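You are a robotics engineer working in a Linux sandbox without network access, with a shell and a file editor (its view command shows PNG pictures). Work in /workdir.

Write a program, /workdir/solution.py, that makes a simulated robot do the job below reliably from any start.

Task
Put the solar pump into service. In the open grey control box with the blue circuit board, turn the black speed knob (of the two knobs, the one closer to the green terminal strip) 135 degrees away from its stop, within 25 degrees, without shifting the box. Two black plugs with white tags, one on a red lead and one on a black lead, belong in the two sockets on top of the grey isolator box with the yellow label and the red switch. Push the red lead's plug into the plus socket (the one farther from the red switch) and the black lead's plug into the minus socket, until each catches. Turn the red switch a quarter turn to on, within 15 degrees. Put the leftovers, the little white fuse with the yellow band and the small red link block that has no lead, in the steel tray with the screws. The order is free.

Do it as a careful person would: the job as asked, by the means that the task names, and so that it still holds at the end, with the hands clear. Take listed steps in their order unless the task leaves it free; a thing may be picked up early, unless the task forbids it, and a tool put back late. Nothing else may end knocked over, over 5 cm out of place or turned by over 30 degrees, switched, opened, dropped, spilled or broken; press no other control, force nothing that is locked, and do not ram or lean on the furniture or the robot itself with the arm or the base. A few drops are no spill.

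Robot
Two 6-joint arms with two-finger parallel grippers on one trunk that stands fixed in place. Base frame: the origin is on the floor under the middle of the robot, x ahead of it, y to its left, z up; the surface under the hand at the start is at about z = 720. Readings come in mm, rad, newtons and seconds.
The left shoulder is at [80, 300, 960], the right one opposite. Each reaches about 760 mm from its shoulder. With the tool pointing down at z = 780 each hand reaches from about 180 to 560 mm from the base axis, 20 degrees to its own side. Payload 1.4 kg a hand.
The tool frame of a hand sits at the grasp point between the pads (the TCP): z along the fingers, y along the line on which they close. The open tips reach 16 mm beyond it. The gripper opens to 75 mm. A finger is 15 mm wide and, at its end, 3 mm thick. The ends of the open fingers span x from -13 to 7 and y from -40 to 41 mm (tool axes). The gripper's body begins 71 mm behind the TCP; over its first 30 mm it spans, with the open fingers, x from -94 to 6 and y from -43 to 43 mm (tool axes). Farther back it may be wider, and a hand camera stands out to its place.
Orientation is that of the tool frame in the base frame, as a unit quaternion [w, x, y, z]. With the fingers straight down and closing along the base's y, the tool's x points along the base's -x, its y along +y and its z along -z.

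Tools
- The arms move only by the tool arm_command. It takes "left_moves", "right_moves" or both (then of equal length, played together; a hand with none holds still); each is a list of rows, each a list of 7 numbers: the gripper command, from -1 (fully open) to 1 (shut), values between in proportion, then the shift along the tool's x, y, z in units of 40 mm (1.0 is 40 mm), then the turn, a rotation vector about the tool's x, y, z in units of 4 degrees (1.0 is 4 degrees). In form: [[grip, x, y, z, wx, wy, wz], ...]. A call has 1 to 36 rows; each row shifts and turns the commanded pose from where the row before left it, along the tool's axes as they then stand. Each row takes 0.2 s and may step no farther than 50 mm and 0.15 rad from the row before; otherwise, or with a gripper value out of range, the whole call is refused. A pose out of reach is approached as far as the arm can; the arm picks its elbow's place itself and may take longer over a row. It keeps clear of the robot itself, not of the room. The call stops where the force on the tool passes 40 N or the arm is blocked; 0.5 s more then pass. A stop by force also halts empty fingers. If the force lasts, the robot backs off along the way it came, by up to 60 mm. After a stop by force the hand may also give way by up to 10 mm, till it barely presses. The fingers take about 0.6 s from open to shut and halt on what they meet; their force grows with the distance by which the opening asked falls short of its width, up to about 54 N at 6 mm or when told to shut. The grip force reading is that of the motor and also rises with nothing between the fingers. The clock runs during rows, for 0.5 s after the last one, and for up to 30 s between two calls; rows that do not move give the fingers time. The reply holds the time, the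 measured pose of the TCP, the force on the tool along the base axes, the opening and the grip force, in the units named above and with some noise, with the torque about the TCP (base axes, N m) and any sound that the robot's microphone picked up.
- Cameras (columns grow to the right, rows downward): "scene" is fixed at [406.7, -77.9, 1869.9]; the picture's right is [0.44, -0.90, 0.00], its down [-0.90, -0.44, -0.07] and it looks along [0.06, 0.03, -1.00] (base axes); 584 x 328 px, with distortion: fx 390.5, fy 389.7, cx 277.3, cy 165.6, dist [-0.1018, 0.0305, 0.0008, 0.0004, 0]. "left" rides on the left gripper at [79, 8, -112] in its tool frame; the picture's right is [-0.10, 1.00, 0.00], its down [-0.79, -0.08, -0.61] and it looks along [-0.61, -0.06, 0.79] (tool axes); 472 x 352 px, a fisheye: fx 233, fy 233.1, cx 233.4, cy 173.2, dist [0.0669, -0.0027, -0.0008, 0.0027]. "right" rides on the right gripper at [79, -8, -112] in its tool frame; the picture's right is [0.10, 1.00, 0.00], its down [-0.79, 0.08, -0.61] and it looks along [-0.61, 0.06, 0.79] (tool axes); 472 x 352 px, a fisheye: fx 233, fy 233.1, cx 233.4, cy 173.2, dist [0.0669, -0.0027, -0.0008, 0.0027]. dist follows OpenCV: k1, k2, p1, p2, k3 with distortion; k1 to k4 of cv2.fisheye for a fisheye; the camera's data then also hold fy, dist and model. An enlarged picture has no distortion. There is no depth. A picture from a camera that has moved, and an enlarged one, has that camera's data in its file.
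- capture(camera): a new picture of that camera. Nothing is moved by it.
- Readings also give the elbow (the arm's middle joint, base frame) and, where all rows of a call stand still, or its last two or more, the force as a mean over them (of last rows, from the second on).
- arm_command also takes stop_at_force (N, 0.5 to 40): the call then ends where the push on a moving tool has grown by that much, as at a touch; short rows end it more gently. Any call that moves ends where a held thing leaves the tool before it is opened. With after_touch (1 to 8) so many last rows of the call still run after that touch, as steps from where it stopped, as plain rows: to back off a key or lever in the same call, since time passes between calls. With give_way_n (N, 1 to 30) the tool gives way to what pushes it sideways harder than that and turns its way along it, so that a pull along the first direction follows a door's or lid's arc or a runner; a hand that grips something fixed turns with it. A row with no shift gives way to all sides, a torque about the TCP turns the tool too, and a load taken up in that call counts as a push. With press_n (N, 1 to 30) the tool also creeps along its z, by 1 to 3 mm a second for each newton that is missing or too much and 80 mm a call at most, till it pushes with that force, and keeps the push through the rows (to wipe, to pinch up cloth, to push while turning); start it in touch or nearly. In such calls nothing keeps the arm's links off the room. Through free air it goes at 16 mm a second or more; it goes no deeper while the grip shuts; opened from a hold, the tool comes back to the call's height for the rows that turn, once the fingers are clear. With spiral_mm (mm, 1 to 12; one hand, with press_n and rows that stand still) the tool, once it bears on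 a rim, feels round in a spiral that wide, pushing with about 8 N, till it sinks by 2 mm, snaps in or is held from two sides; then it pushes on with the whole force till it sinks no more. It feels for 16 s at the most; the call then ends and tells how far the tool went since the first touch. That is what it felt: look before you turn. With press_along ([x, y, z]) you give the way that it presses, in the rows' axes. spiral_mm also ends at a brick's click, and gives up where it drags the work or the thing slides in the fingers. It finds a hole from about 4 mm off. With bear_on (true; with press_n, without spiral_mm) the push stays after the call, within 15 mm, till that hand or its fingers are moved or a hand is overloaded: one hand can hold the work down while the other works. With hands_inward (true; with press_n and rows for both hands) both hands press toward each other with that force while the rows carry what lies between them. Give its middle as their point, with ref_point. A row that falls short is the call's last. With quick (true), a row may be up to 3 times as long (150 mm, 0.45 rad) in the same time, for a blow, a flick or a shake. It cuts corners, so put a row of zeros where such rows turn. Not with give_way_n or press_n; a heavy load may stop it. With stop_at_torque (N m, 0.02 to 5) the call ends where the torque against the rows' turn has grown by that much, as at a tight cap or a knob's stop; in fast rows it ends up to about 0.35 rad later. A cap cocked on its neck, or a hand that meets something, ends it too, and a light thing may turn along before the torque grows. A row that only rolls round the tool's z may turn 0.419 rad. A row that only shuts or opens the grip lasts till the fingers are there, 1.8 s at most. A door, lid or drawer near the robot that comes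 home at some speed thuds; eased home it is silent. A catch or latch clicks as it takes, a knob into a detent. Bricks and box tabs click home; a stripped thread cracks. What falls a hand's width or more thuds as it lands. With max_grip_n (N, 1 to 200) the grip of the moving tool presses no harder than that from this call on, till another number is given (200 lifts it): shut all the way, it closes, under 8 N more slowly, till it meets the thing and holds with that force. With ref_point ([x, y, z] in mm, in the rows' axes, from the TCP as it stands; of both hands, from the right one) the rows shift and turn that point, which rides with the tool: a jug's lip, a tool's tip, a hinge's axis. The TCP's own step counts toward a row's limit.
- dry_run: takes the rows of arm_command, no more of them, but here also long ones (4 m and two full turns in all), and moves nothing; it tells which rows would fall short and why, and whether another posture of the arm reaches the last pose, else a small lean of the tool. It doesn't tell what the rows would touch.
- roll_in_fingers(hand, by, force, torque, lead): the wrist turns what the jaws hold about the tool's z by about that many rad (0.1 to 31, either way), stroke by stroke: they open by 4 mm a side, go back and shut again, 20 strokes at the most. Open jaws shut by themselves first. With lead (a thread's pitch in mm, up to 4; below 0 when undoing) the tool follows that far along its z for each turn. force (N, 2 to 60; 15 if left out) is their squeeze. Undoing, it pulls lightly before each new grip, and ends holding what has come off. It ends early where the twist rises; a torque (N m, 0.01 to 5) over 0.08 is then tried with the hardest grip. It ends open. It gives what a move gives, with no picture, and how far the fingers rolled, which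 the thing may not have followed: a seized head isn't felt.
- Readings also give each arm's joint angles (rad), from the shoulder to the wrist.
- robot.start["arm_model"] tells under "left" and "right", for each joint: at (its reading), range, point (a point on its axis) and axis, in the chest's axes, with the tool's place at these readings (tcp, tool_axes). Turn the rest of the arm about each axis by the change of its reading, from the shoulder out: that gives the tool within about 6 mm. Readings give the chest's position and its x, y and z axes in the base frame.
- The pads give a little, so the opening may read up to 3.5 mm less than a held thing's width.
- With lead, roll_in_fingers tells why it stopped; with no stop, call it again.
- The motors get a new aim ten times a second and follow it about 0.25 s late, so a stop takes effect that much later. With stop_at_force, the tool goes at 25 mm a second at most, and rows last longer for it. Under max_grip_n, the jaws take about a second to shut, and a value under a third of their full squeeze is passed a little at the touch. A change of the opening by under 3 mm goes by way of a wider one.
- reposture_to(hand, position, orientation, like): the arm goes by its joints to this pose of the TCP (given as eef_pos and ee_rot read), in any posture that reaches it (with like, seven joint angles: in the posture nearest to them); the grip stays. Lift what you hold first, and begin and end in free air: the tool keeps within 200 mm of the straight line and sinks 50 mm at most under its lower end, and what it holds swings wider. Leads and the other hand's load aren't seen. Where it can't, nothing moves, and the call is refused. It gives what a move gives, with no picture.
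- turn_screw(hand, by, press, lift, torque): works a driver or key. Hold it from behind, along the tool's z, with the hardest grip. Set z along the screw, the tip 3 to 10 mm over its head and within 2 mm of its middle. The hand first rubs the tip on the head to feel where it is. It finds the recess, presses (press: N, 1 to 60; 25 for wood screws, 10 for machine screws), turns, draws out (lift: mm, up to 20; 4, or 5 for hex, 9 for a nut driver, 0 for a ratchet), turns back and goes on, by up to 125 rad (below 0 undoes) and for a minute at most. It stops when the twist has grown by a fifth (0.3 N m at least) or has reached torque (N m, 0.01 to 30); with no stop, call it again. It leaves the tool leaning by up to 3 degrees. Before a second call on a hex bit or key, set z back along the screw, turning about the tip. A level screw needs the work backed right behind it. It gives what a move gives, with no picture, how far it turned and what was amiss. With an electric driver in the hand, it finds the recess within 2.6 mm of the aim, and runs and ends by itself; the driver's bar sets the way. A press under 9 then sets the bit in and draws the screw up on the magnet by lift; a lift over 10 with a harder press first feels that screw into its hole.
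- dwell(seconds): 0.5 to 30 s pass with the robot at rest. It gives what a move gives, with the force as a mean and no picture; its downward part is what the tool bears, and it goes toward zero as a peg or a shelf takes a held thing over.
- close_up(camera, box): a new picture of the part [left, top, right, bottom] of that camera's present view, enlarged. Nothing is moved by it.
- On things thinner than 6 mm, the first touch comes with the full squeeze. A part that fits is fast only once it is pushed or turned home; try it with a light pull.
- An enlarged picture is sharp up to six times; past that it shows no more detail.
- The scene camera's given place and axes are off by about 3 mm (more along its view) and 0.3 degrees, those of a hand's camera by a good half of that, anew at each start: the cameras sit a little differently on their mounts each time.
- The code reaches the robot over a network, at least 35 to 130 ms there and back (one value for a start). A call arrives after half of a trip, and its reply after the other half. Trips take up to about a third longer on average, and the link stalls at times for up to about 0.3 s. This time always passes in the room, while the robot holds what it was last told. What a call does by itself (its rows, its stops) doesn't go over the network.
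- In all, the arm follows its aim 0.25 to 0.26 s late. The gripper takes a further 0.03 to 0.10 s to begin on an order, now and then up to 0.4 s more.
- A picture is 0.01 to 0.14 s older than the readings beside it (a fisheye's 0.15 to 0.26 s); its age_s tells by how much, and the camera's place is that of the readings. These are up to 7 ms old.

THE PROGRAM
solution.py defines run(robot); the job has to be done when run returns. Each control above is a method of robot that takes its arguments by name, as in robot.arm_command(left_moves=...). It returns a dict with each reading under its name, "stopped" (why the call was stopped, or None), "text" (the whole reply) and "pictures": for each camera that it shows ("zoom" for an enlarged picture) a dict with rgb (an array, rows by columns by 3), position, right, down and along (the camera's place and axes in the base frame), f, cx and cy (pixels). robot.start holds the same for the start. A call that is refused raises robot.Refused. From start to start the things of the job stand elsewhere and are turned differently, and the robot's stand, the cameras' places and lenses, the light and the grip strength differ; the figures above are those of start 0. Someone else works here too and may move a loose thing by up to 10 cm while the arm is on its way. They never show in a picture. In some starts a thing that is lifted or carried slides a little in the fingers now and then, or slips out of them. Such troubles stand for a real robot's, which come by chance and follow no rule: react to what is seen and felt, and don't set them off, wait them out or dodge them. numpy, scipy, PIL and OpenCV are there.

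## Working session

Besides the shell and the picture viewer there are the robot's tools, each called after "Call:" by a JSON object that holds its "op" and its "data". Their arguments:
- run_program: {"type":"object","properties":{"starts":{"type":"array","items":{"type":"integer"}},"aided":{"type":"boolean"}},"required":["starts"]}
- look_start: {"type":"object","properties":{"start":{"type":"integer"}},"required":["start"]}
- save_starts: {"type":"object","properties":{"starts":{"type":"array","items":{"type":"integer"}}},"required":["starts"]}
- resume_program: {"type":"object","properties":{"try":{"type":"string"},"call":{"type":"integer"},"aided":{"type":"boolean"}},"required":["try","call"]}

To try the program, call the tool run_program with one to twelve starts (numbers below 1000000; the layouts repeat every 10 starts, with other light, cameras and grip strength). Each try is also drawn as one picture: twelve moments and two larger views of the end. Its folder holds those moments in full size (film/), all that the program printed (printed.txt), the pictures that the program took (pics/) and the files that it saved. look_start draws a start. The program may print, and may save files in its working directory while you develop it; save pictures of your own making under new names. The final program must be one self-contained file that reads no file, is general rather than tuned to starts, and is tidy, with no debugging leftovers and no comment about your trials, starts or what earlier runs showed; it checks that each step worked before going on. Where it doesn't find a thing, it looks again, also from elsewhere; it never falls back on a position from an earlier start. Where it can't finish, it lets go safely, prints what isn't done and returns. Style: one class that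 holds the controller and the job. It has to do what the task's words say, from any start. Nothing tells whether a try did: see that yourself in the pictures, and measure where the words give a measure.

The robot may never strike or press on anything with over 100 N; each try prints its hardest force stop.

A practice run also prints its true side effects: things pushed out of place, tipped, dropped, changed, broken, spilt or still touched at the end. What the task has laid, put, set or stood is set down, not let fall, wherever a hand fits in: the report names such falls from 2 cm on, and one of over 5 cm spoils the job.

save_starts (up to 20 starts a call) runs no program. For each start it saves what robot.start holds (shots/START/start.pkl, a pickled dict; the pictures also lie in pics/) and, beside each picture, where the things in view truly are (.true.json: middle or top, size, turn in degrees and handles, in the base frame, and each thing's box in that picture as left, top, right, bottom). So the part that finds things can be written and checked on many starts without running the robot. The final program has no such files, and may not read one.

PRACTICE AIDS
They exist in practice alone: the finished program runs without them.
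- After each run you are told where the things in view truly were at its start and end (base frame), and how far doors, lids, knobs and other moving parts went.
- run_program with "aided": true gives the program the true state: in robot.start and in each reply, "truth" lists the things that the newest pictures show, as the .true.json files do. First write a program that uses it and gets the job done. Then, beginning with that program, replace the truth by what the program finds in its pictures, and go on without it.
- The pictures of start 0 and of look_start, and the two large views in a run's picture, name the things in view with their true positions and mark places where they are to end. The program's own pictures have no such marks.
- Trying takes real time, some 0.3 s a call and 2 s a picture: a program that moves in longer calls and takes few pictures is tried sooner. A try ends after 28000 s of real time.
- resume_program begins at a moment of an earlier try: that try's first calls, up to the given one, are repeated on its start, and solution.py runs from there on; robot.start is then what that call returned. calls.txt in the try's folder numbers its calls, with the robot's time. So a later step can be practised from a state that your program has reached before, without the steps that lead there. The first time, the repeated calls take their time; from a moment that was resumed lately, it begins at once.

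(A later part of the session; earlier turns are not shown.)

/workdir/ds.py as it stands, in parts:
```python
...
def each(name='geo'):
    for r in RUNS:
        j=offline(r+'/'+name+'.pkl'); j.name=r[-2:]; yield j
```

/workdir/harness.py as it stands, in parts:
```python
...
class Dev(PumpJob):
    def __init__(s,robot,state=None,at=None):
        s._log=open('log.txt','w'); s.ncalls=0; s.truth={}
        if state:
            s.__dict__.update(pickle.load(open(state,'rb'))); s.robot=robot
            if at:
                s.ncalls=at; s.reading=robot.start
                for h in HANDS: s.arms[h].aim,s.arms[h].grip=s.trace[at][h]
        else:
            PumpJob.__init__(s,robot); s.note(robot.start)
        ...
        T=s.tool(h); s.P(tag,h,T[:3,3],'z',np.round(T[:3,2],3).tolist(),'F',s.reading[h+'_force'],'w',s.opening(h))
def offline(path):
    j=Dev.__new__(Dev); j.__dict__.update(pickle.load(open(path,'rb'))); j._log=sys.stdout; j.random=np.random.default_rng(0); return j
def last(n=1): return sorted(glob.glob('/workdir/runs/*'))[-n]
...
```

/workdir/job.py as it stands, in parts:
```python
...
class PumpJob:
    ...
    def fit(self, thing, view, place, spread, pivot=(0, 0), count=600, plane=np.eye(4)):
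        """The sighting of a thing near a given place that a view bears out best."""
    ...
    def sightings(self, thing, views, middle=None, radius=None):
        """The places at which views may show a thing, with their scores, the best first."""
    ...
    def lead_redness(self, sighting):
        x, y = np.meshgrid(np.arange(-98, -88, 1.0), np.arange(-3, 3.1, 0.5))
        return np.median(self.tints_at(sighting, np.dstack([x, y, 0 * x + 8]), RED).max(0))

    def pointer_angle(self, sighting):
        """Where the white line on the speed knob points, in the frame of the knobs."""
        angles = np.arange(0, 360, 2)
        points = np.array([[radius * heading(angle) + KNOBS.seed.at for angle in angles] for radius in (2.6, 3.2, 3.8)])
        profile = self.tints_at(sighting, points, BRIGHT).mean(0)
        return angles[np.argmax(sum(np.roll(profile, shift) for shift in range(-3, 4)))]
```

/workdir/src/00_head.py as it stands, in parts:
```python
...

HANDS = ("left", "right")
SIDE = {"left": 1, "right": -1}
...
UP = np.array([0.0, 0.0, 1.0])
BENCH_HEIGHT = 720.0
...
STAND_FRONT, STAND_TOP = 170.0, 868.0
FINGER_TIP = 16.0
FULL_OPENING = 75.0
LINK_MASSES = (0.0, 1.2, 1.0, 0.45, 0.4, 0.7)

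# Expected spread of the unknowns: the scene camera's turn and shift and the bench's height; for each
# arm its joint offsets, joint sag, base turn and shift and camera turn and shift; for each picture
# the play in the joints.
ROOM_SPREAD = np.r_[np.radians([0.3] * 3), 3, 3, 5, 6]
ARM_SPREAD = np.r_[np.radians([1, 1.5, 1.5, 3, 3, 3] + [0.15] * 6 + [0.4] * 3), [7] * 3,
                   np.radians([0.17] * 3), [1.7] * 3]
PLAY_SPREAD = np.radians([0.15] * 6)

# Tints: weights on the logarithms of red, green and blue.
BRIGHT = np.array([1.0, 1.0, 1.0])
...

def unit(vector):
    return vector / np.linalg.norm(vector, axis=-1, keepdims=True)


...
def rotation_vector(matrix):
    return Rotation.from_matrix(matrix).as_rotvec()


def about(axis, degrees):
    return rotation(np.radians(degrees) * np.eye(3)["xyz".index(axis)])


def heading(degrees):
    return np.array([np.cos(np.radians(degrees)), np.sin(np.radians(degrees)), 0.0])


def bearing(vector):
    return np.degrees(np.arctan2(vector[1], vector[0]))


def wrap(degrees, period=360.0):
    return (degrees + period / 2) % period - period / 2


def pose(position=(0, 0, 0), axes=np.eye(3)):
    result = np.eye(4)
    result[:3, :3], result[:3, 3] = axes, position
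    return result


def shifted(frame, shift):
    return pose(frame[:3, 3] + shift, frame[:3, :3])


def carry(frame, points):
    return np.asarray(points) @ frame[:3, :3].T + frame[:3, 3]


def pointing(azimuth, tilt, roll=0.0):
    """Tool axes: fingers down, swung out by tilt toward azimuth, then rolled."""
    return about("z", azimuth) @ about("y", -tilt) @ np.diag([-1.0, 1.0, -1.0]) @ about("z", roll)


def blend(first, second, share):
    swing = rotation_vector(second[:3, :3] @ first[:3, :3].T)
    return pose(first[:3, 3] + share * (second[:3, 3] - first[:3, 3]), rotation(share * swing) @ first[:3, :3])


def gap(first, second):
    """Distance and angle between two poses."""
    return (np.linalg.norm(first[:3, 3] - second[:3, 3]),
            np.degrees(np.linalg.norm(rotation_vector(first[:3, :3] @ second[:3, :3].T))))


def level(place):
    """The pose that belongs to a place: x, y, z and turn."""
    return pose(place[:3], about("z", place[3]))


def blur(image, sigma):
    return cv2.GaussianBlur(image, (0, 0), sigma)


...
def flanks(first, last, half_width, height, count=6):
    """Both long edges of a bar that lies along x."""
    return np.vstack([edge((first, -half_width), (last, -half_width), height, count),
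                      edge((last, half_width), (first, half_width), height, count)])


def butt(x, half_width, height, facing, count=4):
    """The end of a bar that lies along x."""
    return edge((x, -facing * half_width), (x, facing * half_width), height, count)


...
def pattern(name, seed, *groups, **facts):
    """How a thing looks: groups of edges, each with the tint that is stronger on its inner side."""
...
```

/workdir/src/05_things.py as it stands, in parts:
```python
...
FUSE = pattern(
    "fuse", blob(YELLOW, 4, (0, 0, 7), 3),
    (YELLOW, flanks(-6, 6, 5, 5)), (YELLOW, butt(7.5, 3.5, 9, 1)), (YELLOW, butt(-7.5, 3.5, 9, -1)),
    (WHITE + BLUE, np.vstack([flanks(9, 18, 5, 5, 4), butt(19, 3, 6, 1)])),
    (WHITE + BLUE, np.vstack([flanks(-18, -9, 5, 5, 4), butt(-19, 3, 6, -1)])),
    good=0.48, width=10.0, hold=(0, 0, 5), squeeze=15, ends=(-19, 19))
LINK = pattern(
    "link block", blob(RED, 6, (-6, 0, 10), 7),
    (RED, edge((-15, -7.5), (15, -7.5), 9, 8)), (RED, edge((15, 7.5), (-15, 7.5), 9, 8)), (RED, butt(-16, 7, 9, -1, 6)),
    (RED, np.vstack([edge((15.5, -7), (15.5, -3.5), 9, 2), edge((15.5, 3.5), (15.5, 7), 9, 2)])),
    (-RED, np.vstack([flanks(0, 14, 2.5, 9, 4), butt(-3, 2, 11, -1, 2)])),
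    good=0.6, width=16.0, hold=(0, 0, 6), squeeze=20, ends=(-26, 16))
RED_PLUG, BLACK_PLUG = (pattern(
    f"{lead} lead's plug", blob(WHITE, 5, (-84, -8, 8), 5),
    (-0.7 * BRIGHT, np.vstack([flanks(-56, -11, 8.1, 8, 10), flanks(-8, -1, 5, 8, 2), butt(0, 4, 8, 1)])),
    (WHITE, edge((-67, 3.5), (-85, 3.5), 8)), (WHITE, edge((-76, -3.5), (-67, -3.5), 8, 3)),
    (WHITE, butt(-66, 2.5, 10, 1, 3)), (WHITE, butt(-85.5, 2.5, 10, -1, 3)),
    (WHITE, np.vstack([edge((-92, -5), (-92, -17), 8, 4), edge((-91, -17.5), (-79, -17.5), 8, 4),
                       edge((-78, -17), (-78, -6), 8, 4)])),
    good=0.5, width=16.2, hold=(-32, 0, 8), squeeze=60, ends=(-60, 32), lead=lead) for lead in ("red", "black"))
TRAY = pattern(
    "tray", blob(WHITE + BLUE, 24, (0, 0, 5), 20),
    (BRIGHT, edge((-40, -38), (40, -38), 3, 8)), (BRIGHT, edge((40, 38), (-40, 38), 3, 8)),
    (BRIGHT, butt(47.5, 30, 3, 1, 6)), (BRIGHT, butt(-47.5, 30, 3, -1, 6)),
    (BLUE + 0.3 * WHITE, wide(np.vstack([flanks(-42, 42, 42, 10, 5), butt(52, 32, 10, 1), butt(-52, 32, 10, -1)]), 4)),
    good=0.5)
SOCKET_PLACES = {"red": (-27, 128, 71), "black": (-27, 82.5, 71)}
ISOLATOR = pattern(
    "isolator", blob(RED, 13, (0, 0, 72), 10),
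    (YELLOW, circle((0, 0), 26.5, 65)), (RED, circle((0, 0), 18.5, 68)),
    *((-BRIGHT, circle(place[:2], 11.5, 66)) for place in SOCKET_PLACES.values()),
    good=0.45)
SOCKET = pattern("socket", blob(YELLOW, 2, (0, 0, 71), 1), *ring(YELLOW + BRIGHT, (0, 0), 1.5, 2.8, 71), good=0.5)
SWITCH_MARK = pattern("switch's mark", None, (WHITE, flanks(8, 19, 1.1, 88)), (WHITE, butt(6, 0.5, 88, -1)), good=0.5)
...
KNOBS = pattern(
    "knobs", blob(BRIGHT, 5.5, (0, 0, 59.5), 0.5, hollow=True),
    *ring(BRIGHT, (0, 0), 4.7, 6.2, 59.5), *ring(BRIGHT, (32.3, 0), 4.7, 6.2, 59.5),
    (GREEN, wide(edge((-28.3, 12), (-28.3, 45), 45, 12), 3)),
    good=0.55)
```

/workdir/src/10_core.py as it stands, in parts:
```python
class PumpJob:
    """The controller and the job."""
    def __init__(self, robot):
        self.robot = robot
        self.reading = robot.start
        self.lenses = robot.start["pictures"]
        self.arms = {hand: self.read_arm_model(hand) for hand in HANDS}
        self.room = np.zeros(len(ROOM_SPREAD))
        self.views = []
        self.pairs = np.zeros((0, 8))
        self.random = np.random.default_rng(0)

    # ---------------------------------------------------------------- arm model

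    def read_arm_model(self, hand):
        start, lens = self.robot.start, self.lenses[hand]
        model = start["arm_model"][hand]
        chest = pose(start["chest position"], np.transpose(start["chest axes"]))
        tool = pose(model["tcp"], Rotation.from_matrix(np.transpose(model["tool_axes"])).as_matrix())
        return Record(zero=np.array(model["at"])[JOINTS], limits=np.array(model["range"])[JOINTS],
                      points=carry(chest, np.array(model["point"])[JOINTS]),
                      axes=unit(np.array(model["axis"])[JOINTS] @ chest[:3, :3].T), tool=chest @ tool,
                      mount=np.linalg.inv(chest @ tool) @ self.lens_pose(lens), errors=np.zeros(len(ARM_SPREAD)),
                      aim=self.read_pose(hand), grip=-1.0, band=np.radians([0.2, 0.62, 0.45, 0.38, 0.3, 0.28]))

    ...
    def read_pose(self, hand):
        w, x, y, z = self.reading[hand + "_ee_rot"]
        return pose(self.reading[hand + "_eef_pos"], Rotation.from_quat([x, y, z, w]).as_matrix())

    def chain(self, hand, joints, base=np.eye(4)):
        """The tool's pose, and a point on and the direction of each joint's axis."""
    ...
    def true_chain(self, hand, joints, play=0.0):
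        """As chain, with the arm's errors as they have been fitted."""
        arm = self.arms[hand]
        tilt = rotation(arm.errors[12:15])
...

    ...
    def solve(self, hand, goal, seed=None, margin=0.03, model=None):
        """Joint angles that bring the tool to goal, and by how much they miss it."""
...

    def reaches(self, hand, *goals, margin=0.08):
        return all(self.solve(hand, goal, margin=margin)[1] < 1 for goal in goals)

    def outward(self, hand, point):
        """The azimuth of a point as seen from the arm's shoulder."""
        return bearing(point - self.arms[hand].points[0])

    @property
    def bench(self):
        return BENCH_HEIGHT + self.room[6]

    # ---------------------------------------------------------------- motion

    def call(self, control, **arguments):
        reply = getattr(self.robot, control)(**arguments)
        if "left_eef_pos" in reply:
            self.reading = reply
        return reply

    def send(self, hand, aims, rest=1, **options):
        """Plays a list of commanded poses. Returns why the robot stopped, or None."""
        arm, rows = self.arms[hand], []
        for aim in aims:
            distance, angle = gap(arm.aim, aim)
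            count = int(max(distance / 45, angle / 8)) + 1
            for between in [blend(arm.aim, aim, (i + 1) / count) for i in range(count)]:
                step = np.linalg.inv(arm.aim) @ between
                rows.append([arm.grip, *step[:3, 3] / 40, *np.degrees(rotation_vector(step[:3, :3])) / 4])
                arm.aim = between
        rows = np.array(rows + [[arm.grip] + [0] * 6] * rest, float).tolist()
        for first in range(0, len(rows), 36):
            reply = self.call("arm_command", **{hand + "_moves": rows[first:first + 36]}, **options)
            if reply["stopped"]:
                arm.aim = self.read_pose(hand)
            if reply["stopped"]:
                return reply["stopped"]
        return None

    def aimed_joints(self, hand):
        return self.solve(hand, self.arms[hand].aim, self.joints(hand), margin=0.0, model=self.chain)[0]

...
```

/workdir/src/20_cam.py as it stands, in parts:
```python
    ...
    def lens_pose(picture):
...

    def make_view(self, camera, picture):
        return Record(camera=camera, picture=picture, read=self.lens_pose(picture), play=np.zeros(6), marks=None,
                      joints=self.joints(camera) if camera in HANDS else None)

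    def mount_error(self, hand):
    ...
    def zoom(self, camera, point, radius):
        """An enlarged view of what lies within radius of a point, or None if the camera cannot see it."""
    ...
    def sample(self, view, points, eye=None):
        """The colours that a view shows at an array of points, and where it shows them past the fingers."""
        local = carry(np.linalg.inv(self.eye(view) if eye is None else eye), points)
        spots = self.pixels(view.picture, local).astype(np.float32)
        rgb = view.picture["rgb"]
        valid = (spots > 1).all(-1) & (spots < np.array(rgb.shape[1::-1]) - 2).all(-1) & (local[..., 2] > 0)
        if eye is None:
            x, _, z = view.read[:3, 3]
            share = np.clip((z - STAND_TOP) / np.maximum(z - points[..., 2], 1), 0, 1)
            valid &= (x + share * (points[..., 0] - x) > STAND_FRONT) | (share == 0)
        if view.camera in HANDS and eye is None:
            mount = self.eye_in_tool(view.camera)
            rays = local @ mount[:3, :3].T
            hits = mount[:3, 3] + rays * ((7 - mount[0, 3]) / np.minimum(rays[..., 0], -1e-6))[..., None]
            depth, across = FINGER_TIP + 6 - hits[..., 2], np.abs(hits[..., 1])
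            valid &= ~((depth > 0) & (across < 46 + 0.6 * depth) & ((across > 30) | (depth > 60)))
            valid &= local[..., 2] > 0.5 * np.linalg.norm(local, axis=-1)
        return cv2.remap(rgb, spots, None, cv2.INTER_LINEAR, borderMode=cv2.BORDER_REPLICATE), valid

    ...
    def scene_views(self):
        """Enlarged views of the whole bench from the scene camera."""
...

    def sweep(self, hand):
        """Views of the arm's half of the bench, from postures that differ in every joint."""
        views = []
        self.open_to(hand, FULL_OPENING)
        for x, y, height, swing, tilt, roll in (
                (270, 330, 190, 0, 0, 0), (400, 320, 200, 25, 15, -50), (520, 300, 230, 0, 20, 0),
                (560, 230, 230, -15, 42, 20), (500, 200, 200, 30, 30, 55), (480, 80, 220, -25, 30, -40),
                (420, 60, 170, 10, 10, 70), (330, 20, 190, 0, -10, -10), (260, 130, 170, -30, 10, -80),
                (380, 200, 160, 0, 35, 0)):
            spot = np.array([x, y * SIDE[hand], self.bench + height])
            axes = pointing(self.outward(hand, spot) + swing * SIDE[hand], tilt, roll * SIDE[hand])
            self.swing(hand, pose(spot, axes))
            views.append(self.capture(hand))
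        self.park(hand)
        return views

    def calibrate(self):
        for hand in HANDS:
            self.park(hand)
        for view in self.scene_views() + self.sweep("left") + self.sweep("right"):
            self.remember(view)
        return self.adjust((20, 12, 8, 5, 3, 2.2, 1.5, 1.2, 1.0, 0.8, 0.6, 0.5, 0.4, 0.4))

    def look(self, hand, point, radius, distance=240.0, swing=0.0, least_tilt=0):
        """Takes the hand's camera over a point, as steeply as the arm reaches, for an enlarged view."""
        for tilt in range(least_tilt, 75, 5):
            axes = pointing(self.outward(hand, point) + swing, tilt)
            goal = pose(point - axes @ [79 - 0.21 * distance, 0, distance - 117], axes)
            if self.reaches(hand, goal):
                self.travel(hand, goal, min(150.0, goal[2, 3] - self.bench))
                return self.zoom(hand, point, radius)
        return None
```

```bash
cd /workdir && python3 - <<'E'
s=open('src/05_things.py').read()
a=s.index('BOARD = '); b=s.index('KNOBS = ')
s=s[:a]+s[b:]
s=s.rstrip()+'''
HELD_PLUG = pattern(
    "held plug", None,
    (-BRIGHT, flanks(-8, -1, 5.2, 0, 5)), (-BRIGHT, butt(0, 4, 0, 1)), (-BRIGHT, flanks(-22, -11, 8.8, 0)),
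    (-BRIGHT, flanks(-56, -44, 8.8, 0)),
    good=0.4)

# A plug that stands tip down in a socket's frame, whose x points away from the arm.
UPRIGHT = about("z", 180) @ about("y", 90)


'''
open('src/05_things.py','w').write(s)

h=open('src/00_head.py').read()
h=h.replace('''LINK_MASSES = (0.0, 1.2, 1.0, 0.45, 0.4, 0.7)
''','''LINK_MASSES = (0.0, 1.2, 1.0, 0.45, 0.4, 0.7)
JOINT_STIFFNESS = np.array([80.0, 80.0, 80.0, 10.0, 10.0, 10.0])
DEAD_BAND = np.radians([0.2, 0.62, 0.45, 0.42, 0.3, 0.28])
RUN_UP = np.radians([1.0, 1.6, 1.5, 2.0, 1.6, 1.6])

# Corners of the gripper's body, its camera and the wrist, in the tool frame.
HAND_OUTLINE = np.array([(x, side * y, z) for side in (-1, 1) for x, y, z in (
    (-94, 30, -71), (-94, 30, -130), (-60, 45, -71), (-60, 45, -130), (6, 43, -71), (6, 43, -110), (93, 22, -98),
    (93, 22, -127), (-44, 45, -170), (-100, 25, -170))], float)
''')
open('src/00_head.py','w').write(h)

c=open('src/10_core.py').read()
c=c.replace('''        self.random = np.random.default_rng(0)
''','''        self.random = np.random.default_rng(0)
        self.places = {}
        self.sockets = {}
        self.knob_stop = None
''')
c=c.replace('''aim=self.read_pose(hand), grip=-1.0, band=np.radians([0.2, 0.62, 0.45, 0.38, 0.3, 0.28]))''','''aim=self.read_pose(hand), grip=-1.0, sag=np.zeros(6), load=None, hold=None, parked=False)''')
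c=c[:c.index('    def reaches(')]+'''    def reaches(self, hand, *goals, margin=0.08):
        return all(self.clear(goal) for goal in goals) and all(
            self.solve(hand, goal, margin=margin, model=self.chain)[1] < 1 for goal in goals)

    def clear(self, tool):
        """Whether the hand keeps off the bench and the robot's stand."""
        x, _, z = carry(tool, HAND_OUTLINE).T
        return z.min() > self.bench + 27 and ((x > STAND_FRONT + 5) | (z > STAND_TOP + 10)).all()

    def outward(self, hand, point):
        """The azimuth of a point as seen from the arm's shoulder."""
        return bearing(point[:3] - self.arms[hand].points[0])

    @property
    def bench(self):
        return BENCH_HEIGHT + self.room[6]

    # ---------------------------------------------------------------- motion

    def call(self, control, **arguments):
        reply = getattr(self.robot, control)(**arguments)
        if "left_eef_pos" in reply:
            self.reading = reply
        return reply

    def send(self, hand, aims, rest=1, **options):
        """Plays a list of commanded poses. Returns why the robot stopped, or None."""
        arm, rows = self.arms[hand], []
        for aim in aims:
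            distance, angle = gap(arm.aim, aim)
            count = int(max(distance / 45, angle / 8)) + 1
            for between in [blend(arm.aim, aim, (i + 1) / count) for i in range(count)]:
                step = np.linalg.inv(arm.aim) @ between
                rows.append([arm.grip, *step[:3, 3] / 40, *np.degrees(rotation_vector(step[:3, :3])) / 4])
                arm.aim, arm.parked = between, False
        rows = np.array(rows + [[arm.grip] + [0] * 6] * rest, float).tolist()
        for first in range(0, len(rows), 36):
            reply = self.call("arm_command", **{hand + "_moves": rows[first:first + 36]}, **options)
            if reply["stopped"]:
                arm.aim = self.read_pose(hand)
                return reply["stopped"]
        return None

    def aim_for(self, hand, joints):
        """The pose to command so that the soft joints come to the given angles."""
        arm = self.arms[hand]
        return self.chain(hand, np.clip(joints + arm.sag, *arm.limits.T))[0]

    def aim_with(self, hand, goal, point, force):
        """The pose to command so that the tool, at goal, pushes with a force (N) at a point."""
        joints = self.solve(hand, goal, self.joints(hand))[0]
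        _, points, axes = self.true_chain(hand, joints)
        return self.aim_for(hand, joints + np.cross(axes, point - points) @ force * 1e-3 / JOINT_STIFFNESS)

    def follow(self, hand, path):
        """Takes the joints along a path, each aimed ahead by the dead band of its friction."""
        arm, before, aims = self.arms[hand], self.joints(hand), []
        aimed = self.solve(hand, arm.aim, before, margin=0.0, model=self.chain)[0]
        lead = np.clip(aimed - before - arm.sag, -DEAD_BAND, DEAD_BAND)
        for joints in path:
            lead = np.clip(lead + 4 * (joints - before), -DEAD_BAND, DEAD_BAND)
            aims.append(self.aim_for(hand, joints + lead))
            before = joints
        return self.send(hand, aims)

    def line(self, hand, *goals, step=15.0):
        """Moves the tool along straight lines, by step mm a row."""
        here, joints, path = self.tool(hand), self.joints(hand), []
        for goal in goals:
            distance, angle = gap(here, goal)
            count = int(max(distance, 4 * angle) / step) + 1
            for i in range(count):
                joints = self.solve(hand, blend(here, goal, (i + 1) / count), joints)[0]
                path.append(joints)
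            here = goal
        return self.follow(hand, path)

    def route(self, hand, start, goal):
        """Joint angles along a straight line on which the wrist turns the way its joints allow."""
        first, last = self.solve(hand, start, self.joints(hand))[0], self.solve(hand, goal)[0]
        count = int(max(gap(start, goal)[0], 270 * np.abs(last - first).max()) / 35) + 1
        path = []
        for share in np.arange(1, count + 1) / count:
            seed = first + share * (last - first)
            between = pose(blend(start, goal, share)[:3, 3], self.true_chain(hand, seed)[0][:3, :3])
            path.append(self.solve(hand, between, seed)[0])
        return path

    def travel(self, hand, goal, height=150.0):
        """Goes to goal by a way that keeps the tool at least height over the bench and the hand off the stand."""
        here = self.tool(hand)
        for lowest in self.bench + height + np.arange(0, 120, 20):
            start, end = (shifted(tool, max(0.0, lowest - tool[2, 3]) * UP) for tool in (here, goal))
            path = self.route(hand, start, end)
            if all(self.clear(self.true_chain(hand, joints)[0]) for joints in path):
                break
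        if gap(here, start)[0] > 5:
            self.line(hand, start, step=20)
        if self.follow(hand, path) or gap(self.tool(hand), end)[0] > 35:
            raise RuntimeError(f"the {hand} arm was held up")
        if gap(end, goal)[0] > 1:
            self.line(hand, goal, step=20)

    def settle(self, hand, goal, tolerance=1.2, tries=4):
        """Brings the tool to goal with a run-up from above, so that friction acts the same way each time, and
        learns from what is left over how far the joints sag."""
        target = self.solve(hand, goal, self.joints(hand))[0]
        for _ in range(tries):
            self.send(hand, [self.aim_for(hand, target + share * (RUN_UP + DEAD_BAND) - RUN_UP)
                             for share in (0, 0, 0.25, 0.5, 0.75, 1)])
            joints, here = self.joints(hand), self.tool(hand)
            wanted = self.solve(hand, goal @ np.linalg.inv(here) @ self.true_chain(hand, joints)[0], joints)[0]
            arm = self.arms[hand]
            arm.sag = np.clip(arm.sag + 0.6 * (wanted - joints), -0.03, 0.03)
            if gap(here, goal)[0] < tolerance:
                break

    def lower(self, hand, goal, drop=22.0):
        """Comes down on goal from straight above."""
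        self.line(hand, shifted(goal, drop * UP))
        self.settle(hand, shifted(goal, drop * UP))
        self.line(hand, goal, step=5)

    def open_to(self, hand, width):
        grip = float(1 - 2 * width / FULL_OPENING)
        self.arms[hand].load = None
        if grip != self.arms[hand].grip:
            self.arms[hand].grip = grip
            self.send(hand, [])

    def close(self, hand, force):
        """Shuts the fingers with a force in N and returns the opening that is left."""
        self.arms[hand].grip = 1.0
        self.send(hand, [], rest=6, max_grip_n=force)
        return self.opening(hand)

    def opening(self, hand):
        return self.reading[hand + "_grip_width"]

    def park(self, *hands):
        for hand in hands:
            arm, azimuth = self.arms[hand], 60 * SIDE[hand]
            if not arm.parked:
                spot = np.r_[arm.points[0, :2], self.bench + 280] + 230 * heading(azimuth)
                self.travel(hand, pose(spot, pointing(azimuth, 0)), 200)
                arm.parked = True

'''
open('src/10_core.py','w').write(c)

c=open('src/20_cam.py').read()
c=c.replace('''            valid &= ~((depth > 0) & (across < 46 + 0.6 * depth) & ((across > 30) | (depth > 60)))
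''','''            between = (across < view.opening / 2 - 7.5) & (depth < 60)
            valid &= (depth < 0) | (across > view.opening / 2 + 8.5 + 0.6 * depth) | between
''')
c=c.replace('''        return Record(camera=camera, picture=picture, read=self.lens_pose(picture), play=np.zeros(6), marks=None,
                      joints=self.joints(camera) if camera in HANDS else None)
''','''        view = Record(camera=camera, picture=picture, read=self.lens_pose(picture), play=np.zeros(6))
        if camera in HANDS:
            view.joints, view.opening = self.joints(camera), self.opening(camera)
        return view
''')
c=c.replace("self.swing(hand, pose(spot, axes))","self.travel(hand, pose(spot, axes))")
c=c.replace('''        for hand in HANDS:
            self.park(hand)
        for view in self.scene_views()''','''        self.park(*HANDS)
        for view in self.scene_views()''')
c=c[:c.index('    def look(self')]
open('src/20_cam.py','w').write(c)

h=open('harness.py').read()
h=h.replace("j.random=np.random.default_rng(0); return j","j.random=np.random.default_rng(0); upgrade(j); return j")
h=h.replace("def offline(","""def upgrade(j):
    for k,v in (('places',{}),('sockets',{}),('knob_stop',None),('random',np.random.default_rng(0))): j.__dict__.setdefault(k,v)
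    for a in j.arms.values():
        for k,v in (('sag',np.zeros(6)),('load',None),('hold',None),('parked',False)): a.__dict__.setdefault(k,v)
    for v in j.views+[v for l in j.__dict__.get('shots',{}).values() for v in l if v]: v.__dict__.setdefault('opening',75.)
def offline(""")
h=h.replace("s.robot=robot\n","s.robot=robot; upgrade(s)\n")
open('harness.py','w').write(h)
E
cat > src/35_find.py <<'E'
    # ---------------------------------------------------------------- finding things

    def viewpoint(self, hand, point, distance, swing=0.0, least_tilt=0):
        """A pose that has a point in clear view of the hand's camera, as steep as the arm reaches, or None."""
        past_stand = about("y", np.clip((STAND_FRONT + 130 - point[0]) / 4, 0, 30))
        for tilt in range(least_tilt, 75, 5):
            axes = past_stand @ pointing(self.outward(hand, point) + swing, tilt)
            goal = pose(point - axes @ [79 - 0.21 * distance, 0, distance - 117], axes)
            if self.reaches(hand, goal, margin=0.1):
                return goal
        return None

    def look(self, point, radius, hand=None):
        """An enlarged view from the given hand, or else from the one that is best placed, or None."""
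        hands = [hand] if hand else [hand for hand in HANDS if self.arms[hand].load] or (
            HANDS if point[1] > 40 else HANDS[::-1])
        for hand in hands:
            goal = self.viewpoint(hand, point, 215 + 0.7 * radius)
            if goal is not None:
                self.park(other(hand))
                if not self.arms[hand].load:
                    self.open_to(hand, FULL_OPENING)
                self.travel(hand, goal)
                return self.zoom(hand, point, radius)
        return None

    def candidates(self, thing, views, least, middle=None, radius=None):
        """The best sightings of a thing that lie apart from each other."""
        kept = []
        for sighting in self.sightings(thing, views, middle, radius):
            if sighting.score < least or any(np.linalg.norm(sighting.place[:2] - old.place[:2]) < 20 for old in kept):
                continue
            if not hasattr(thing, "lead") or (self.lead_redness(sighting) > 0.9) == (thing.lead == "red"):
                kept.append(sighting)
        return kept[:4]

    def recognise(self, thing, view, place, reach):
        """The sighting of a thing within reach of a place in a close view, or None."""
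        seen = self.candidates(thing, [view], thing.good, carry(level(place), thing.seed.at), reach + thing.seed.reach)
        if seen:
            self.places[thing.name] = seen[0].place
        return seen[0] if seen else None

    def guesses(self, thing):
        """Places where a thing may be, from ever wider searches."""
        last = self.places.get(thing.name)
        if last is None:
            yield from (sighting.place for sighting in self.candidates(thing, self.views, 0.35))
        else:
            yield last
            view = self.look(carry(level(last), thing.middle), 170)
            yield from (sighting.place for sighting in self.candidates(thing, [view], 0.35))
        self.park(*HANDS)
        yield from (sighting.place for sighting in self.candidates(thing, self.scene_views(), 0.35))
        points = [np.array([x, y, self.bench]) for x in (260, 430, 600) for y in (-340, -170, 0, 170, 340)]
        for point in sorted(points, key=lambda point: 0 if last is None else np.linalg.norm(point - last[:3])):
            yield from (sighting.place for sighting in self.candidates(thing, [self.look(point, 140)], 0.45))

    def find(self, thing):
        """A sighting of a thing that a close view from a hand confirms."""
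        for place in self.guesses(thing):
            view = self.look(carry(level(place), thing.middle), thing.radius + 25)
            sighting = self.recognise(thing, view, place, 30)
            if sighting:
                return sighting
        raise RuntimeError(f"the {thing.name} was not found")

E
cat > src/40_handle.py <<'E'
    # ---------------------------------------------------------------- picking and placing

    @staticmethod
    def grip(thing, flip, lean, side=0.0):
        """The tool's pose in a thing's frame, with the fingers across it and their tips just over the bench."""
        axes = about("x", side) @ pointing(flip, lean)
        half = thing.width / 2 + 9
        lowest = min((axes @ [x, y, 0])[2] for x in (-7.5, 7.5) for y in (-half, half))
        depth = (thing.hold[2] + lowest) / -axes[2, 2]
        return pose(thing.hold - axes @ [-1, 0, FINGER_TIP - depth], axes)

    @staticmethod
    def turned(thing, place, degrees):
        """The pose of a thing that is turned about the point at which it is held."""
        return level(place) @ pose(thing.hold, about("z", degrees)) @ pose(np.negative(thing.hold))

    @staticmethod
    def backed_off(tool):
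        return shifted(tool, 25 * UP - 75 * tool[:3, 2])

    def pick_ups(self, thing, place, hands=HANDS, leans=None):
        """The ways to pick a thing up, the plainest first. The closing fingers take up a little skew."""
        leans = leans or [(flip, lean) for flip in (0, 180) for lean in range(-30, 50, 10)]
        ways = [Record(hand=hand, hold=self.grip(thing, flip, lean, side), skew=skew,
                       cost=abs(lean) / 10 + abs(side) / 3 + abs(skew) / 5)
                for hand in hands for flip, lean in leans for side in (0, -8, 8) for skew in (0, -12, 12)]
        for way in sorted(ways, key=lambda way: way.cost):
            tool = self.turned(thing, place, way.skew) @ way.hold
            if self.reaches(way.hand, tool, shifted(tool, 30 * UP), self.backed_off(tool), margin=0.06):
                yield way

    def first_reached(self, hand, hold, goals):
        """The first of some goals at which a hand can set down what it holds, or None."""
        for goal in goals:
            tool = level(goal.place) @ hold
            if self.reaches(hand, tool, shifted(tool, 40 * UP), margin=0.06):
                return goal
        return None

    def plan(self, thing, place, goals):
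        """The cheapest way to pick a thing up that lets it be set down at one of the goals, or None."""
        best, cost = None, np.inf
        for way in self.pick_ups(thing, place):
            if way.cost + goals[0].cost >= cost:
                break
            goal = self.first_reached(way.hand, way.hold, [goal for goal in goals if way.cost + goal.cost < cost])
            if goal:
                best, cost = way, way.cost + goal.cost
        return best

    def holds(self, hand, thing):
        return -4.0 < self.opening(hand) - thing.width < 3.5

    def check_load(self, hand):
        arm = self.arms[hand]
        if not self.holds(hand, arm.load):
            thing, arm.load = arm.load, None
            raise RuntimeError(f"the {thing.name} slipped from the fingers")

    def pick(self, thing, place, way):
        hand, arm = way.hand, self.arms[way.hand]
        self.park(other(hand))
        self.open_to(hand, FULL_OPENING)
        self.travel(hand, self.backed_off(self.turned(thing, place, way.skew) @ way.hold))
        sighting = self.recognise(thing, self.zoom(hand, carry(level(place), thing.middle), thing.radius + 25), place, 20)
        turn = sighting and wrap(sighting.place[3] - place[3], thing.symmetry)
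        if not sighting or abs(turn) > 8:
            raise RuntimeError(f"the {thing.name} has moved")
        tool = self.turned(thing, np.r_[sighting.place[:3], place[3] + turn], way.skew) @ way.hold
        self.open_to(hand, thing.width + 18)
        self.lower(hand, tool)
        self.close(hand, thing.squeeze)
        if not self.holds(hand, thing):
            self.open_to(hand, thing.width + 18)
            self.line(hand, shifted(tool, 50 * UP))
            raise RuntimeError(f"the fingers missed the {thing.name}")
        arm.load, arm.hold = thing, way.hold
        self.line(hand, shifted(tool, 50 * UP), step=10)
        self.check_load(hand)

    def put_down(self, hand, place):
        arm = self.arms[hand]
        thing, tool = arm.load, level(place) @ arm.hold
        self.travel(hand, shifted(tool, 45 * UP), 70)
        self.places[thing.name] = place
        self.check_load(hand)
        self.lower(hand, tool, 28)
        self.open_to(hand, thing.width + 7)
        self.line(hand, shifted(tool, 50 * UP), step=8)

    def clutter(self, view, points):
        """How much a view's brightness changes between neighbours in a grid of points."""
        rgb, valid = self.sample(view, points)
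        grey = blur(np.log(rgb + np.float32(12)).mean(2), 0.8)
        return np.where(valid, np.minimum(np.hypot(*np.gradient(grey)), 0.15), 0.05)

    def free_spots(self, thing):
        """Places on the open bench between the arms, in every direction, the emptiest first."""
        middle = np.array([340.0, 0.0, self.bench])
        view, goals = self.zoom("scene", middle, 170), []
        known = [carry(level(self.places[item.name]), item.middle) for item in (FUSE, LINK, TRAY, RED_PLUG, BLACK_PLUG)
                 if item.name in self.places and item.name != thing.name]
        patch = np.dstack([*np.mgrid[-50:51:2, -50:51:2], np.zeros((51, 51))])
        for spot in [middle + (x, y, 0) for x in (-30, 10, 50) for y in range(-120, 121, 40)]:
            crowding = sum(max(0.0, 130 - np.linalg.norm((spot - place)[:2])) for place in known) / 10
            cost = crowding + 100 * self.clutter(view, spot + patch).mean() + abs(spot[1]) / 100
            goals.append(Record(spot=spot, cost=cost))
        return [Record(place=np.r_[goal.spot - thing.hold[0] * heading(turn), turn], cost=goal.cost)
                for goal in sorted(goals, key=lambda goal: goal.cost)[:4] for turn in range(0, 360, 20)]

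    def restage(self, thing, place, suits):
        """Moves a thing to a free spot that suits the next step."""
        goals = [goal for goal in self.free_spots(thing) if suits(goal.place)]
        for goal in goals:
            goal.cost += abs(wrap(goal.place[3] - place[3])) / 40
        goals.sort(key=lambda goal: goal.cost)
        way = goals and self.plan(thing, place, goals)
        if not way:
            raise RuntimeError(f"the {thing.name} is out of reach")
        self.pick(thing, place, way)
        self.put_down(way.hand, self.first_reached(way.hand, way.hold, goals).place)

    def let_go(self):
        """Sets down whatever is still held and takes the fingers out of the way."""
        for hand, arm in self.arms.items():
            if arm.load and self.holds(hand, arm.load):
                goal = self.first_reached(hand, arm.hold, self.free_spots(arm.load))
                if goal:
                    self.travel(hand, shifted(level(goal.place) @ arm.hold, 100 * UP))
                    self.put_down(hand, goal.place)
            if not arm.parked:
                self.open_to(hand, max(self.opening(hand), 26.0))
                self.line(hand, shifted(self.tool(hand), 30 * UP - 30 * self.tool(hand)[:3, 2]))

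E
cat > src/50_job.py <<'E'
    # ---------------------------------------------------------------- the leftovers

    def slots(self, thing, tray):
        """Places for a thing along the tray's long sides, the freest first."""
        goals, frame = [], level(tray.place)
        first, last = thing.ends
        taken = [carry(np.linalg.inv(frame) @ level(self.places[item.name]), np.outer(item.ends, [1, 0, 0]))
                 for item in (FUSE, LINK) if item is not thing and item.name in self.places]
        for side in (-1, 1):
            strip = np.dstack([*np.meshgrid(np.arange(-40, 40, 0.7), side * np.arange(17, 27, 0.7)), np.full((15, 115), 8)])
            crowding = 100 * self.clutter(tray.view, carry(frame, strip)).mean()
            for facing in (-1, 1):
                for x in (-44 - first, -(first + last) / 2, 44 - last):
                    ends = np.sort(facing * (x + np.array(thing.ends)))
                    if any(0 < side * item[:, 1].mean() < 45 and ends[0] < item[:, 0].max() + 2
                           and ends[1] > item[:, 0].min() - 2 for item in taken):
                        continue
                    spot = carry(frame, [facing * x, side * (35.5 - thing.width / 2), 6])
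                    goals.append(Record(place=np.r_[spot, tray.place[3] + 90 - 90 * facing],
                                        cost=2 * crowding + 2 * (abs(ends.mean()) < 5)))
        return sorted(goals, key=lambda goal: goal.cost)

    def in_tray(self, place, tray):
        x, y, _ = carry(np.linalg.inv(level(tray.place)), place[:3])
        return abs(x) < 45 and abs(y) < 39

    def clear_away(self, thing):
        for _ in range(4):
            tray, place = self.find(TRAY), self.find(thing).place
            if self.in_tray(place, tray):
                return
            slots = self.slots(thing, tray)
            way = self.plan(thing, place, slots)
            if not way:
                self.restage(thing, place, lambda spot: self.plan(thing, spot, slots))
                continue
            self.pick(thing, place, way)
            slot = self.first_reached(way.hand, way.hold, self.slots(thing, self.find(TRAY)))
            if not slot:
                raise RuntimeError("the tray has moved out of reach")
            self.put_down(way.hand, slot.place)
        raise RuntimeError(f"the {thing.name} did not stay in the tray")

    # ---------------------------------------------------------------- the knob

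    def twist_knob(self, place, degrees):
        """Turns the speed knob clockwise in short strokes, since the box's wall leaves the fingers little room."""
        hand, frame = "left", level(place)

        def grasp(roll, lean):
            along = unit(np.array([np.tan(np.radians(lean)), -np.tan(np.radians(10)), -1.0]))
            across = unit(np.cross(along, heading(roll - 90)))
            axes = np.c_[np.cross(across, along), across, along]
            return frame @ pose(KNOBS.seed.at - 5 * UP - axes @ [2, 0, 11], axes)

        lean = next((lean for lean in (20, 25, 30, 35) if self.reaches(
            hand, grasp(24, lean), shifted(grasp(8, lean), 45 * UP), grasp(-8, lean), margin=0.05)), None)
        if lean is None:
            raise RuntimeError("the knob is out of reach")
        strokes = int(abs(degrees) / 36) + 1
        first, last = (grasp(8 + side * 0.44 * degrees / strokes, lean) for side in (1, -1))
        self.open_to(hand, 22)
        self.travel(hand, shifted(first, 45 * UP), 100)
        self.lower(hand, first, 40)
        for stroke in range(strokes):
            if stroke:
                self.line(hand, first, step=25)
            if not 8 < self.close(hand, 15) < 16:
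                raise RuntimeError("the fingers missed the knob")
            self.line(hand, last, step=20)
            self.open_to(hand, 22)
        self.line(hand, shifted(last, 50 * UP), step=10)

    def set_knob(self):
        for _ in range(5):
            sighting = self.find(KNOBS)
            pointer = self.pointer_angle(sighting)
            if self.knob_stop is None:
                self.knob_stop = pointer
            missing = wrap(KNOB_TURN - (self.knob_stop - pointer))
            if abs(missing) < 10:
                return
            self.twist_knob(sighting.place, missing)
        raise RuntimeError("the knob did not follow")

    # ---------------------------------------------------------------- the switch

    def switch_angle(self, sighting):
        """How far the switch is turned toward on; its mark faces the box's front when it is off."""
        mark = self.fit(SWITCH_MARK, sighting.view, sighting.place, [3, 3, 0, 180], count=8000)
        if mark.score < SWITCH_MARK.good:
            raise RuntimeError("the switch's mark was not seen")
        return wrap(mark.place[3] - sighting.place[3] - 180)

    def turn_switch(self, place, start):
        hand = "right"

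        def grasp(angle, tilt):
            axes = pointing(angle / 10, tilt, -angle)
            return level(place) @ pose(81 * UP - 8 * axes[:, 2], axes)

        tilt = next((tilt for tilt in range(45, 65, 3) if self.reaches(hand, grasp(0, tilt), grasp(90, tilt))), None)
        if tilt is None:
            raise RuntimeError("the switch is out of reach")
        first = grasp(start, tilt)
        self.open_to(hand, 32)
        self.travel(hand, shifted(first, 35 * UP - 20 * first[:3, 2]), 130)
        self.lower(hand, first, 28)
        if not 6 < self.close(hand, 40) < 22:
            raise RuntimeError("the fingers missed the switch")
        for angle in np.arange(start + 10, 110, 10):
            self.line(hand, grasp(angle, tilt))
            if angle > 60 and "click" in self.reading["text"]:
                break
        self.open_to(hand, 36)
        self.line(hand, shifted(self.tool(hand), 20 * UP - 60 * self.tool(hand)[:3, 2]), step=10)

    def switch_on(self):
        for _ in range(4):
            sighting = self.find(ISOLATOR)
            angle = self.switch_angle(sighting)
            if abs(angle - SWITCH_TURN) < 9:
                return
            self.turn_switch(sighting.place, np.clip(angle, 0, 70))
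        raise RuntimeError("the switch did not follow")

    # ---------------------------------------------------------------- the plugs

    def find_sockets(self):
        """Each socket's frame: at the middle of its mouth, with x pointing away from the right arm."""
        isolator = self.find(ISOLATOR)
        for lead, offset in SOCKET_PLACES.items():
            guess = carry(level(isolator.place), offset)
            seen = self.candidates(SOCKET, [self.look(guess, 30, "right")], SOCKET.good, guess, 15)
            if not seen:
                raise RuntimeError("a socket was not seen")
            mouth = seen[0].place[:3] + SOCKET.seed.at
            self.sockets[lead] = pose(mouth, about("z", self.outward("right", mouth)))

    def way_to_plug(self, plug, place):
        """A way for the right hand to take a plug so that it can stand it in a socket, or None."""
        return next(self.pick_ups(plug, place, ["right"], [(180, -22)]), None)

    def fetch_plug(self, plug):
        def suits(spot):
            ways = (self.way_to_plug(plug, spot + [0, 0, 0, turn]) for turn in (0, -15, 15))
            return all(way and way.cost < 3 for way in ways)

        for _ in range(3):
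            place = self.find(plug).place
            way = self.way_to_plug(plug, place)
            if way:
                return self.pick(plug, place, way)
            self.restage(plug, place, suits)
        raise RuntimeError(f"the {plug.name} could not be laid within reach")

    def standing(self, socket, tip, lean=0.0, nod=0.0):
        """The right tool's pose that holds the plug upright with its tip at a point of a socket's frame."""
        return socket @ pose(tip, about("x", lean) @ about("y", nod) @ UPRIGHT) @ self.arms["right"].hold

    def tip_at(self, socket):
        """Where the held plug's tip is in a socket's frame."""
        return (np.linalg.inv(socket) @ self.tool("right") @ np.linalg.inv(self.arms["right"].hold))[:3, 3]

    def pushing(self, socket, tip, force, lean=0.0, nod=0.0):
        return self.aim_with("right", self.standing(socket, tip, lean, nod), carry(socket, tip), socket[:3, :3] @ force)

    def watch_socket(self, socket):
        """Takes the left hand's camera to where it sees a socket from the side."""
        for swing in (-25, -15, -5):
            goal = self.viewpoint("left", socket[:3, 3] + 25 * UP, 320, swing, 55)
            if goal is not None:
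                self.open_to("left", FULL_OPENING)
                return self.travel("left", goal, 200)
        raise RuntimeError("the socket cannot be watched")

    def gauge_plug(self, socket):
        """Measures from the side how the plug sits in the fingers as it hovers over a socket."""
        self.zoom("left", socket[:3, 3] + 45 * UP, 62)

    def enter(self, socket, offset):
        """Feels the plug into a socket: tilted, its tip is drawn over the mouth until it dips in, then stood up."""
        hand, phases = "right", np.arange(16) * np.pi / 4
        self.line(hand, self.standing(socket, offset + (-3, 0, 14), nod=12), step=8)
        self.settle(hand, self.standing(socket, offset + (-2, 0, 4), nod=12), 1.0)
        self.send(hand, [self.pushing(socket, offset + (-3, 0, z), (0, 0, -push), nod=12)
                         for z, push in ((2, 0), (0, 0.5), (0, 1.5), (0, 2))])
        self.send(hand, [self.pushing(socket, offset + (min(0, phase - 3), 0, -1),
                                      (min(2.5, 0.4 * phase), 0.8 * np.sin(phase), -3), nod=12) for phase in phases])
        tip = np.r_[self.tip_at(socket)[:2], -1.5]
        self.send(hand, [self.pushing(socket, tip, (2.5 * share, 0.8 * np.sin(phase), -4), nod=12 * share)
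                         for phase, share in zip(phases, np.linspace(1, 0, 16))])
        self.wiggle(socket, -6, -6, -3)
        return self.tip_at(socket)[2] < -2.8

    def wiggle(self, socket, first, last, after):
        """Rocks the plug about its tip while the upward force goes from first to last, and ends with after."""
        tip, phases = self.tip_at(socket) + UP, np.arange(24) * np.pi / 4
        aims = [self.pushing(socket, tip, force * UP, 2 * np.sin(phase), 2 * np.cos(phase))
                for phase, force in zip(phases, np.linspace(first, last, 24))]
        self.send("right", aims + [self.pushing(socket, tip, after * UP)])

    def seat(self, socket):
        for force in (12, 17, 22):
            self.wiggle(socket, -4, -force, -3)
            if "snap" in self.reading["text"]:
                return True
        return False

    def plug_in(self, plug):
        hand = "right"
        if not self.sockets:
            self.find_sockets()
        socket = self.sockets[plug.lead]
        self.fetch_plug(plug)
        self.travel(hand, self.standing(socket, (-90, 0, 30)), 110)
        self.check_load(hand)
        self.watch_socket(socket)
        for offset in ((0, 0, 0), (2, -3, 0), (2, 3, 0), (-3, 0, 0)):
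            self.line(hand, self.standing(socket, (0, 0, 25)))
            self.check_load(hand)
            self.gauge_plug(socket)
            if self.enter(socket, np.array(offset, float)) and self.seat(socket):
                break
            self.wiggle(socket, 0, 3, 0)
            self.line(hand, self.standing(socket, np.r_[self.tip_at(socket)[:2], 20]), step=8)
        else:
            raise RuntimeError(f"the {plug.name} did not catch")
        self.send(hand, [self.pushing(socket, self.tip_at(socket), np.zeros(3))])
        self.open_to(hand, 30)
        self.line(hand, shifted(self.tool(hand), -70 * self.tool(hand)[:3, 2]), step=10)
        self.zoom("left", socket[:3, 3] + 45 * UP, 62)

    # ---------------------------------------------------------------- the whole job

    def attempt(self, step, *arguments, tries=4):
        """Runs a step until it has worked. Returns what stood in its way last, or None."""
        for _ in range(tries):
            try:
                step(*arguments)
                return None
            except (RuntimeError, self.robot.Refused) as error:
                trouble = str(error)
                if step != self.let_go:
                    self.attempt(self.let_go, tries=2)
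        return trouble

    def run(self):
        self.attempt(self.calibrate)
        for task, *step in (("put the fuse in the tray", self.clear_away, FUSE),
                            ("put the link block in the tray", self.clear_away, LINK),
                            ("turn the speed knob", self.set_knob),
                            ("turn the switch on", self.switch_on),
                            ("push the red lead's plug in", self.plug_in, RED_PLUG),
                            ("push the black lead's plug in", self.plug_in, BLACK_PLUG)):
            trouble = self.attempt(*step)
            print(f"Not done: {task} ({trouble})." if trouble else f"Done: {task}.")
        self.attempt(self.park, *HANDS)


def run(robot):
    PumpJob(robot).run()
E
python3 - <<'E'
h=open('/workdir/src/00_head.py').read()
h=h.replace('''def unit(vector):''','''def other(hand):
    return HANDS[1 - HANDS.index(hand)]


def unit(vector):''')
h=h.replace('''HANDS = ("left", "right")''','''KNOB_TURN, SWITCH_TURN = 135.0, 90.0

HANDS = ("left", "right")''')
open('/workdir/src/00_head.py','w').write(h)
s=open('/workdir/src/05_things.py').read()
s=s.replace("ends=(-19, 19))","ends=(-19, 19), symmetry=180)").replace("ends=(-26, 16))","ends=(-26, 16), symmetry=360)").replace("ends=(-60, 32), lead","symmetry=360, lead")
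open('/workdir/src/05_things.py','w').write(s)
E
./build.sh; cat > an11.py <<'E'
from an9 import *
NM={'fuse':('yellow-banded suspect fuse',FUSE),'link':('tank sensor link',LINK),'plus':('plus array plug',RED_PLUG),'minus':('minus array plug',BLACK_PLUG),'tray':('screw tray',TRAY)}
def true_place(j,k):
    t=j.truth[NM[k][0]]; c=np.array(t['centre'],float); y=t.get('yaw') or 0
    if k in('plus','minus'): y+=90; c=c+44*heading(y)+4.3*heading(y+90)
    if k in('link','tray'): y+=90
    return np.r_[c[:2],j.bench,y]
def desc(way): 
    return way and f"{way.hand[0]} z{np.round(way.hold[:3,2],2).tolist()} skew{way.skew} c{way.cost:.1f}"
if __name__=='__main__':
  for j in each():
    tp=true_place(j,'tray'); tray=j.fit(TRAY,j.shots['tray'][0],tp,[6,6,0,5]); o=[f'tray {tp[[0,1,3]]} {tray.score:.2f}']
    for k in ('link','fuse'):
        th=NM[k][1]; t0=time.time(); slots=j.slots(th,tray); way=j.plan(th,true_place(j,k),slots)
        g=way and j.first_reached(way.hand,way.hold,slots)
        o.append(f'\n   {k} {desc(way)} slotcosts {slots[0].cost:.1f} {slots[-1].cost:.1f} ->'+(f'{g.cost:.1f} {carry(np.linalg.inv(level(tp)),g.place[:3])[:2]}' if g else '')+f' {time.time()-t0:.0f}s')
        if g: j.places[th.name]=g.place
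    o.append('plus '+str(desc(j.way_to_plug(RED_PLUG,true_place(j,'plus')))))
    print(j.name,*o,flush=True)
E
python3 an11.py
```

```text
10 tray [ 274. -308.  253.] 0.40 
   link r z[-0.5, 0.0, -0.87] skew0 c3.0 slotcosts 1.3 10.7 ->1.3 [16.5 31.5] 0s 
   fuse r z[0.5, -0.0, -0.87] skew0 c3.0 slotcosts 1.3 10.7 ->1.3 [-26.5  34.5] 0s plus r z[0.37, -0.0, -0.93] skew12 c4.6
12 tray [ 287. -137.  237.] 0.30 
   link l z[-0.5, 0.0, -0.87] skew0 c3.0 slotcosts 0.9 11.3 ->0.9 [17.8 24.9] 0s 
   fuse l z[-0.17, 0.0, -0.98] skew0 c1.0 slotcosts 0.9 11.3 ->0.9 [-25.1  28.6] 0s plus r z[0.37, -0.0, -0.93] skew12 c4.6
13 tray [306. -44. -83.] 0.04 
   link r z[-0.5, 0.0, -0.87] skew0 c3.0 slotcosts 3.8 7.4 ->3.8 [ 22.5 -22.9] 0s 
   fuse l z[0.0, 0.0, -1.0] skew0 c0.0 slotcosts 3.8 7.4 ->3.8 [-20.5 -24.1] 0s plus r z[0.37, -0.0, -0.93] skew12 c4.6
14 tray [ 277. -190.   36.] 0.30 
   link l z[-0.17, 0.0, -0.98] skew0 c1.0 slotcosts 0.9 11.0 ->0.9 [-13.5  29.3] 0s 
   fuse l z[0.5, -0.0, -0.87] skew0 c3.0 slotcosts 0.9 11.0 ->0.9 [29.6 32.2] 0s plus r z[0.37, -0.0, -0.93] skew12 c4.6
15 tray [ 197. -188.  267.] 0.40 
   link r z[-0.17, 0.0, -0.98] skew0 c1.0 slotcosts 4.0 12.0 ->4.0 [20.3 24. ] 0s 
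   fuse r z[-0.34, -0.13, -0.93] skew0 c4.7 slotcosts 4.0 12.0 ->4.0 [-22.7  27.2] 0s plus r z[0.37, -0.0, -0.93] skew12 c4.6
16 tray [ 297. -244.  143.] 0.56 
   link r z[-0.5, 0.0, -0.87] skew0 c3.0 slotcosts 1.3 10.3 ->1.3 [22.  33.9] 0s 
   fuse r z[0.0, 0.0, -1.0] skew0 c0.0 slotcosts 1.3 10.3 ->1.3 [-21.   36.9] 0s plus r z[0.37, -0.0, -0.93] skew12 c4.6
17 tray [ 203. -207.   -5.] 0.41 
   link r z[-0.5, 0.0, -0.87] skew0 c3.0 slotcosts 3.4 10.1 ->3.4 [33.9 26.8] 0s 
   fuse r z[0.34, -0.0, -0.94] skew0 c2.0 slotcosts 3.4 10.1 ->8.1 [ 30.  -31.2] 1s plus r z[0.37, -0.0, -0.93] skew12 c4.6
18 tray [ 243. -140.   21.] 0.37 
   link l z[-0.17, 0.0, -0.98] skew0 c1.0 slotcosts 1.2 12.4 ->1.2 [32.9 28. ] 0s 
   fuse r z[-0.5, 0.0, -0.87] skew0 c3.0 slotcosts 1.2 12.4 ->1.2 [-20.1  31.4] 0s plus r z[0.37, -0.0, -0.93] skew12 c4.6
19 tray [ 278. -160.  -70.] 0.45 
   link r z[-0.5, 0.0, -0.87] skew0 c3.0 slotcosts 1.0 11.5 ->1.0 [18.  21.7] 0s 
   fuse r z[-0.17, 0.0, -0.98] skew0 c1.0 slotcosts 1.0 11.5 ->1.0 [-25.   24.7] 0s plus r z[0.37, -0.0, -0.93] skew12 c4.6
```

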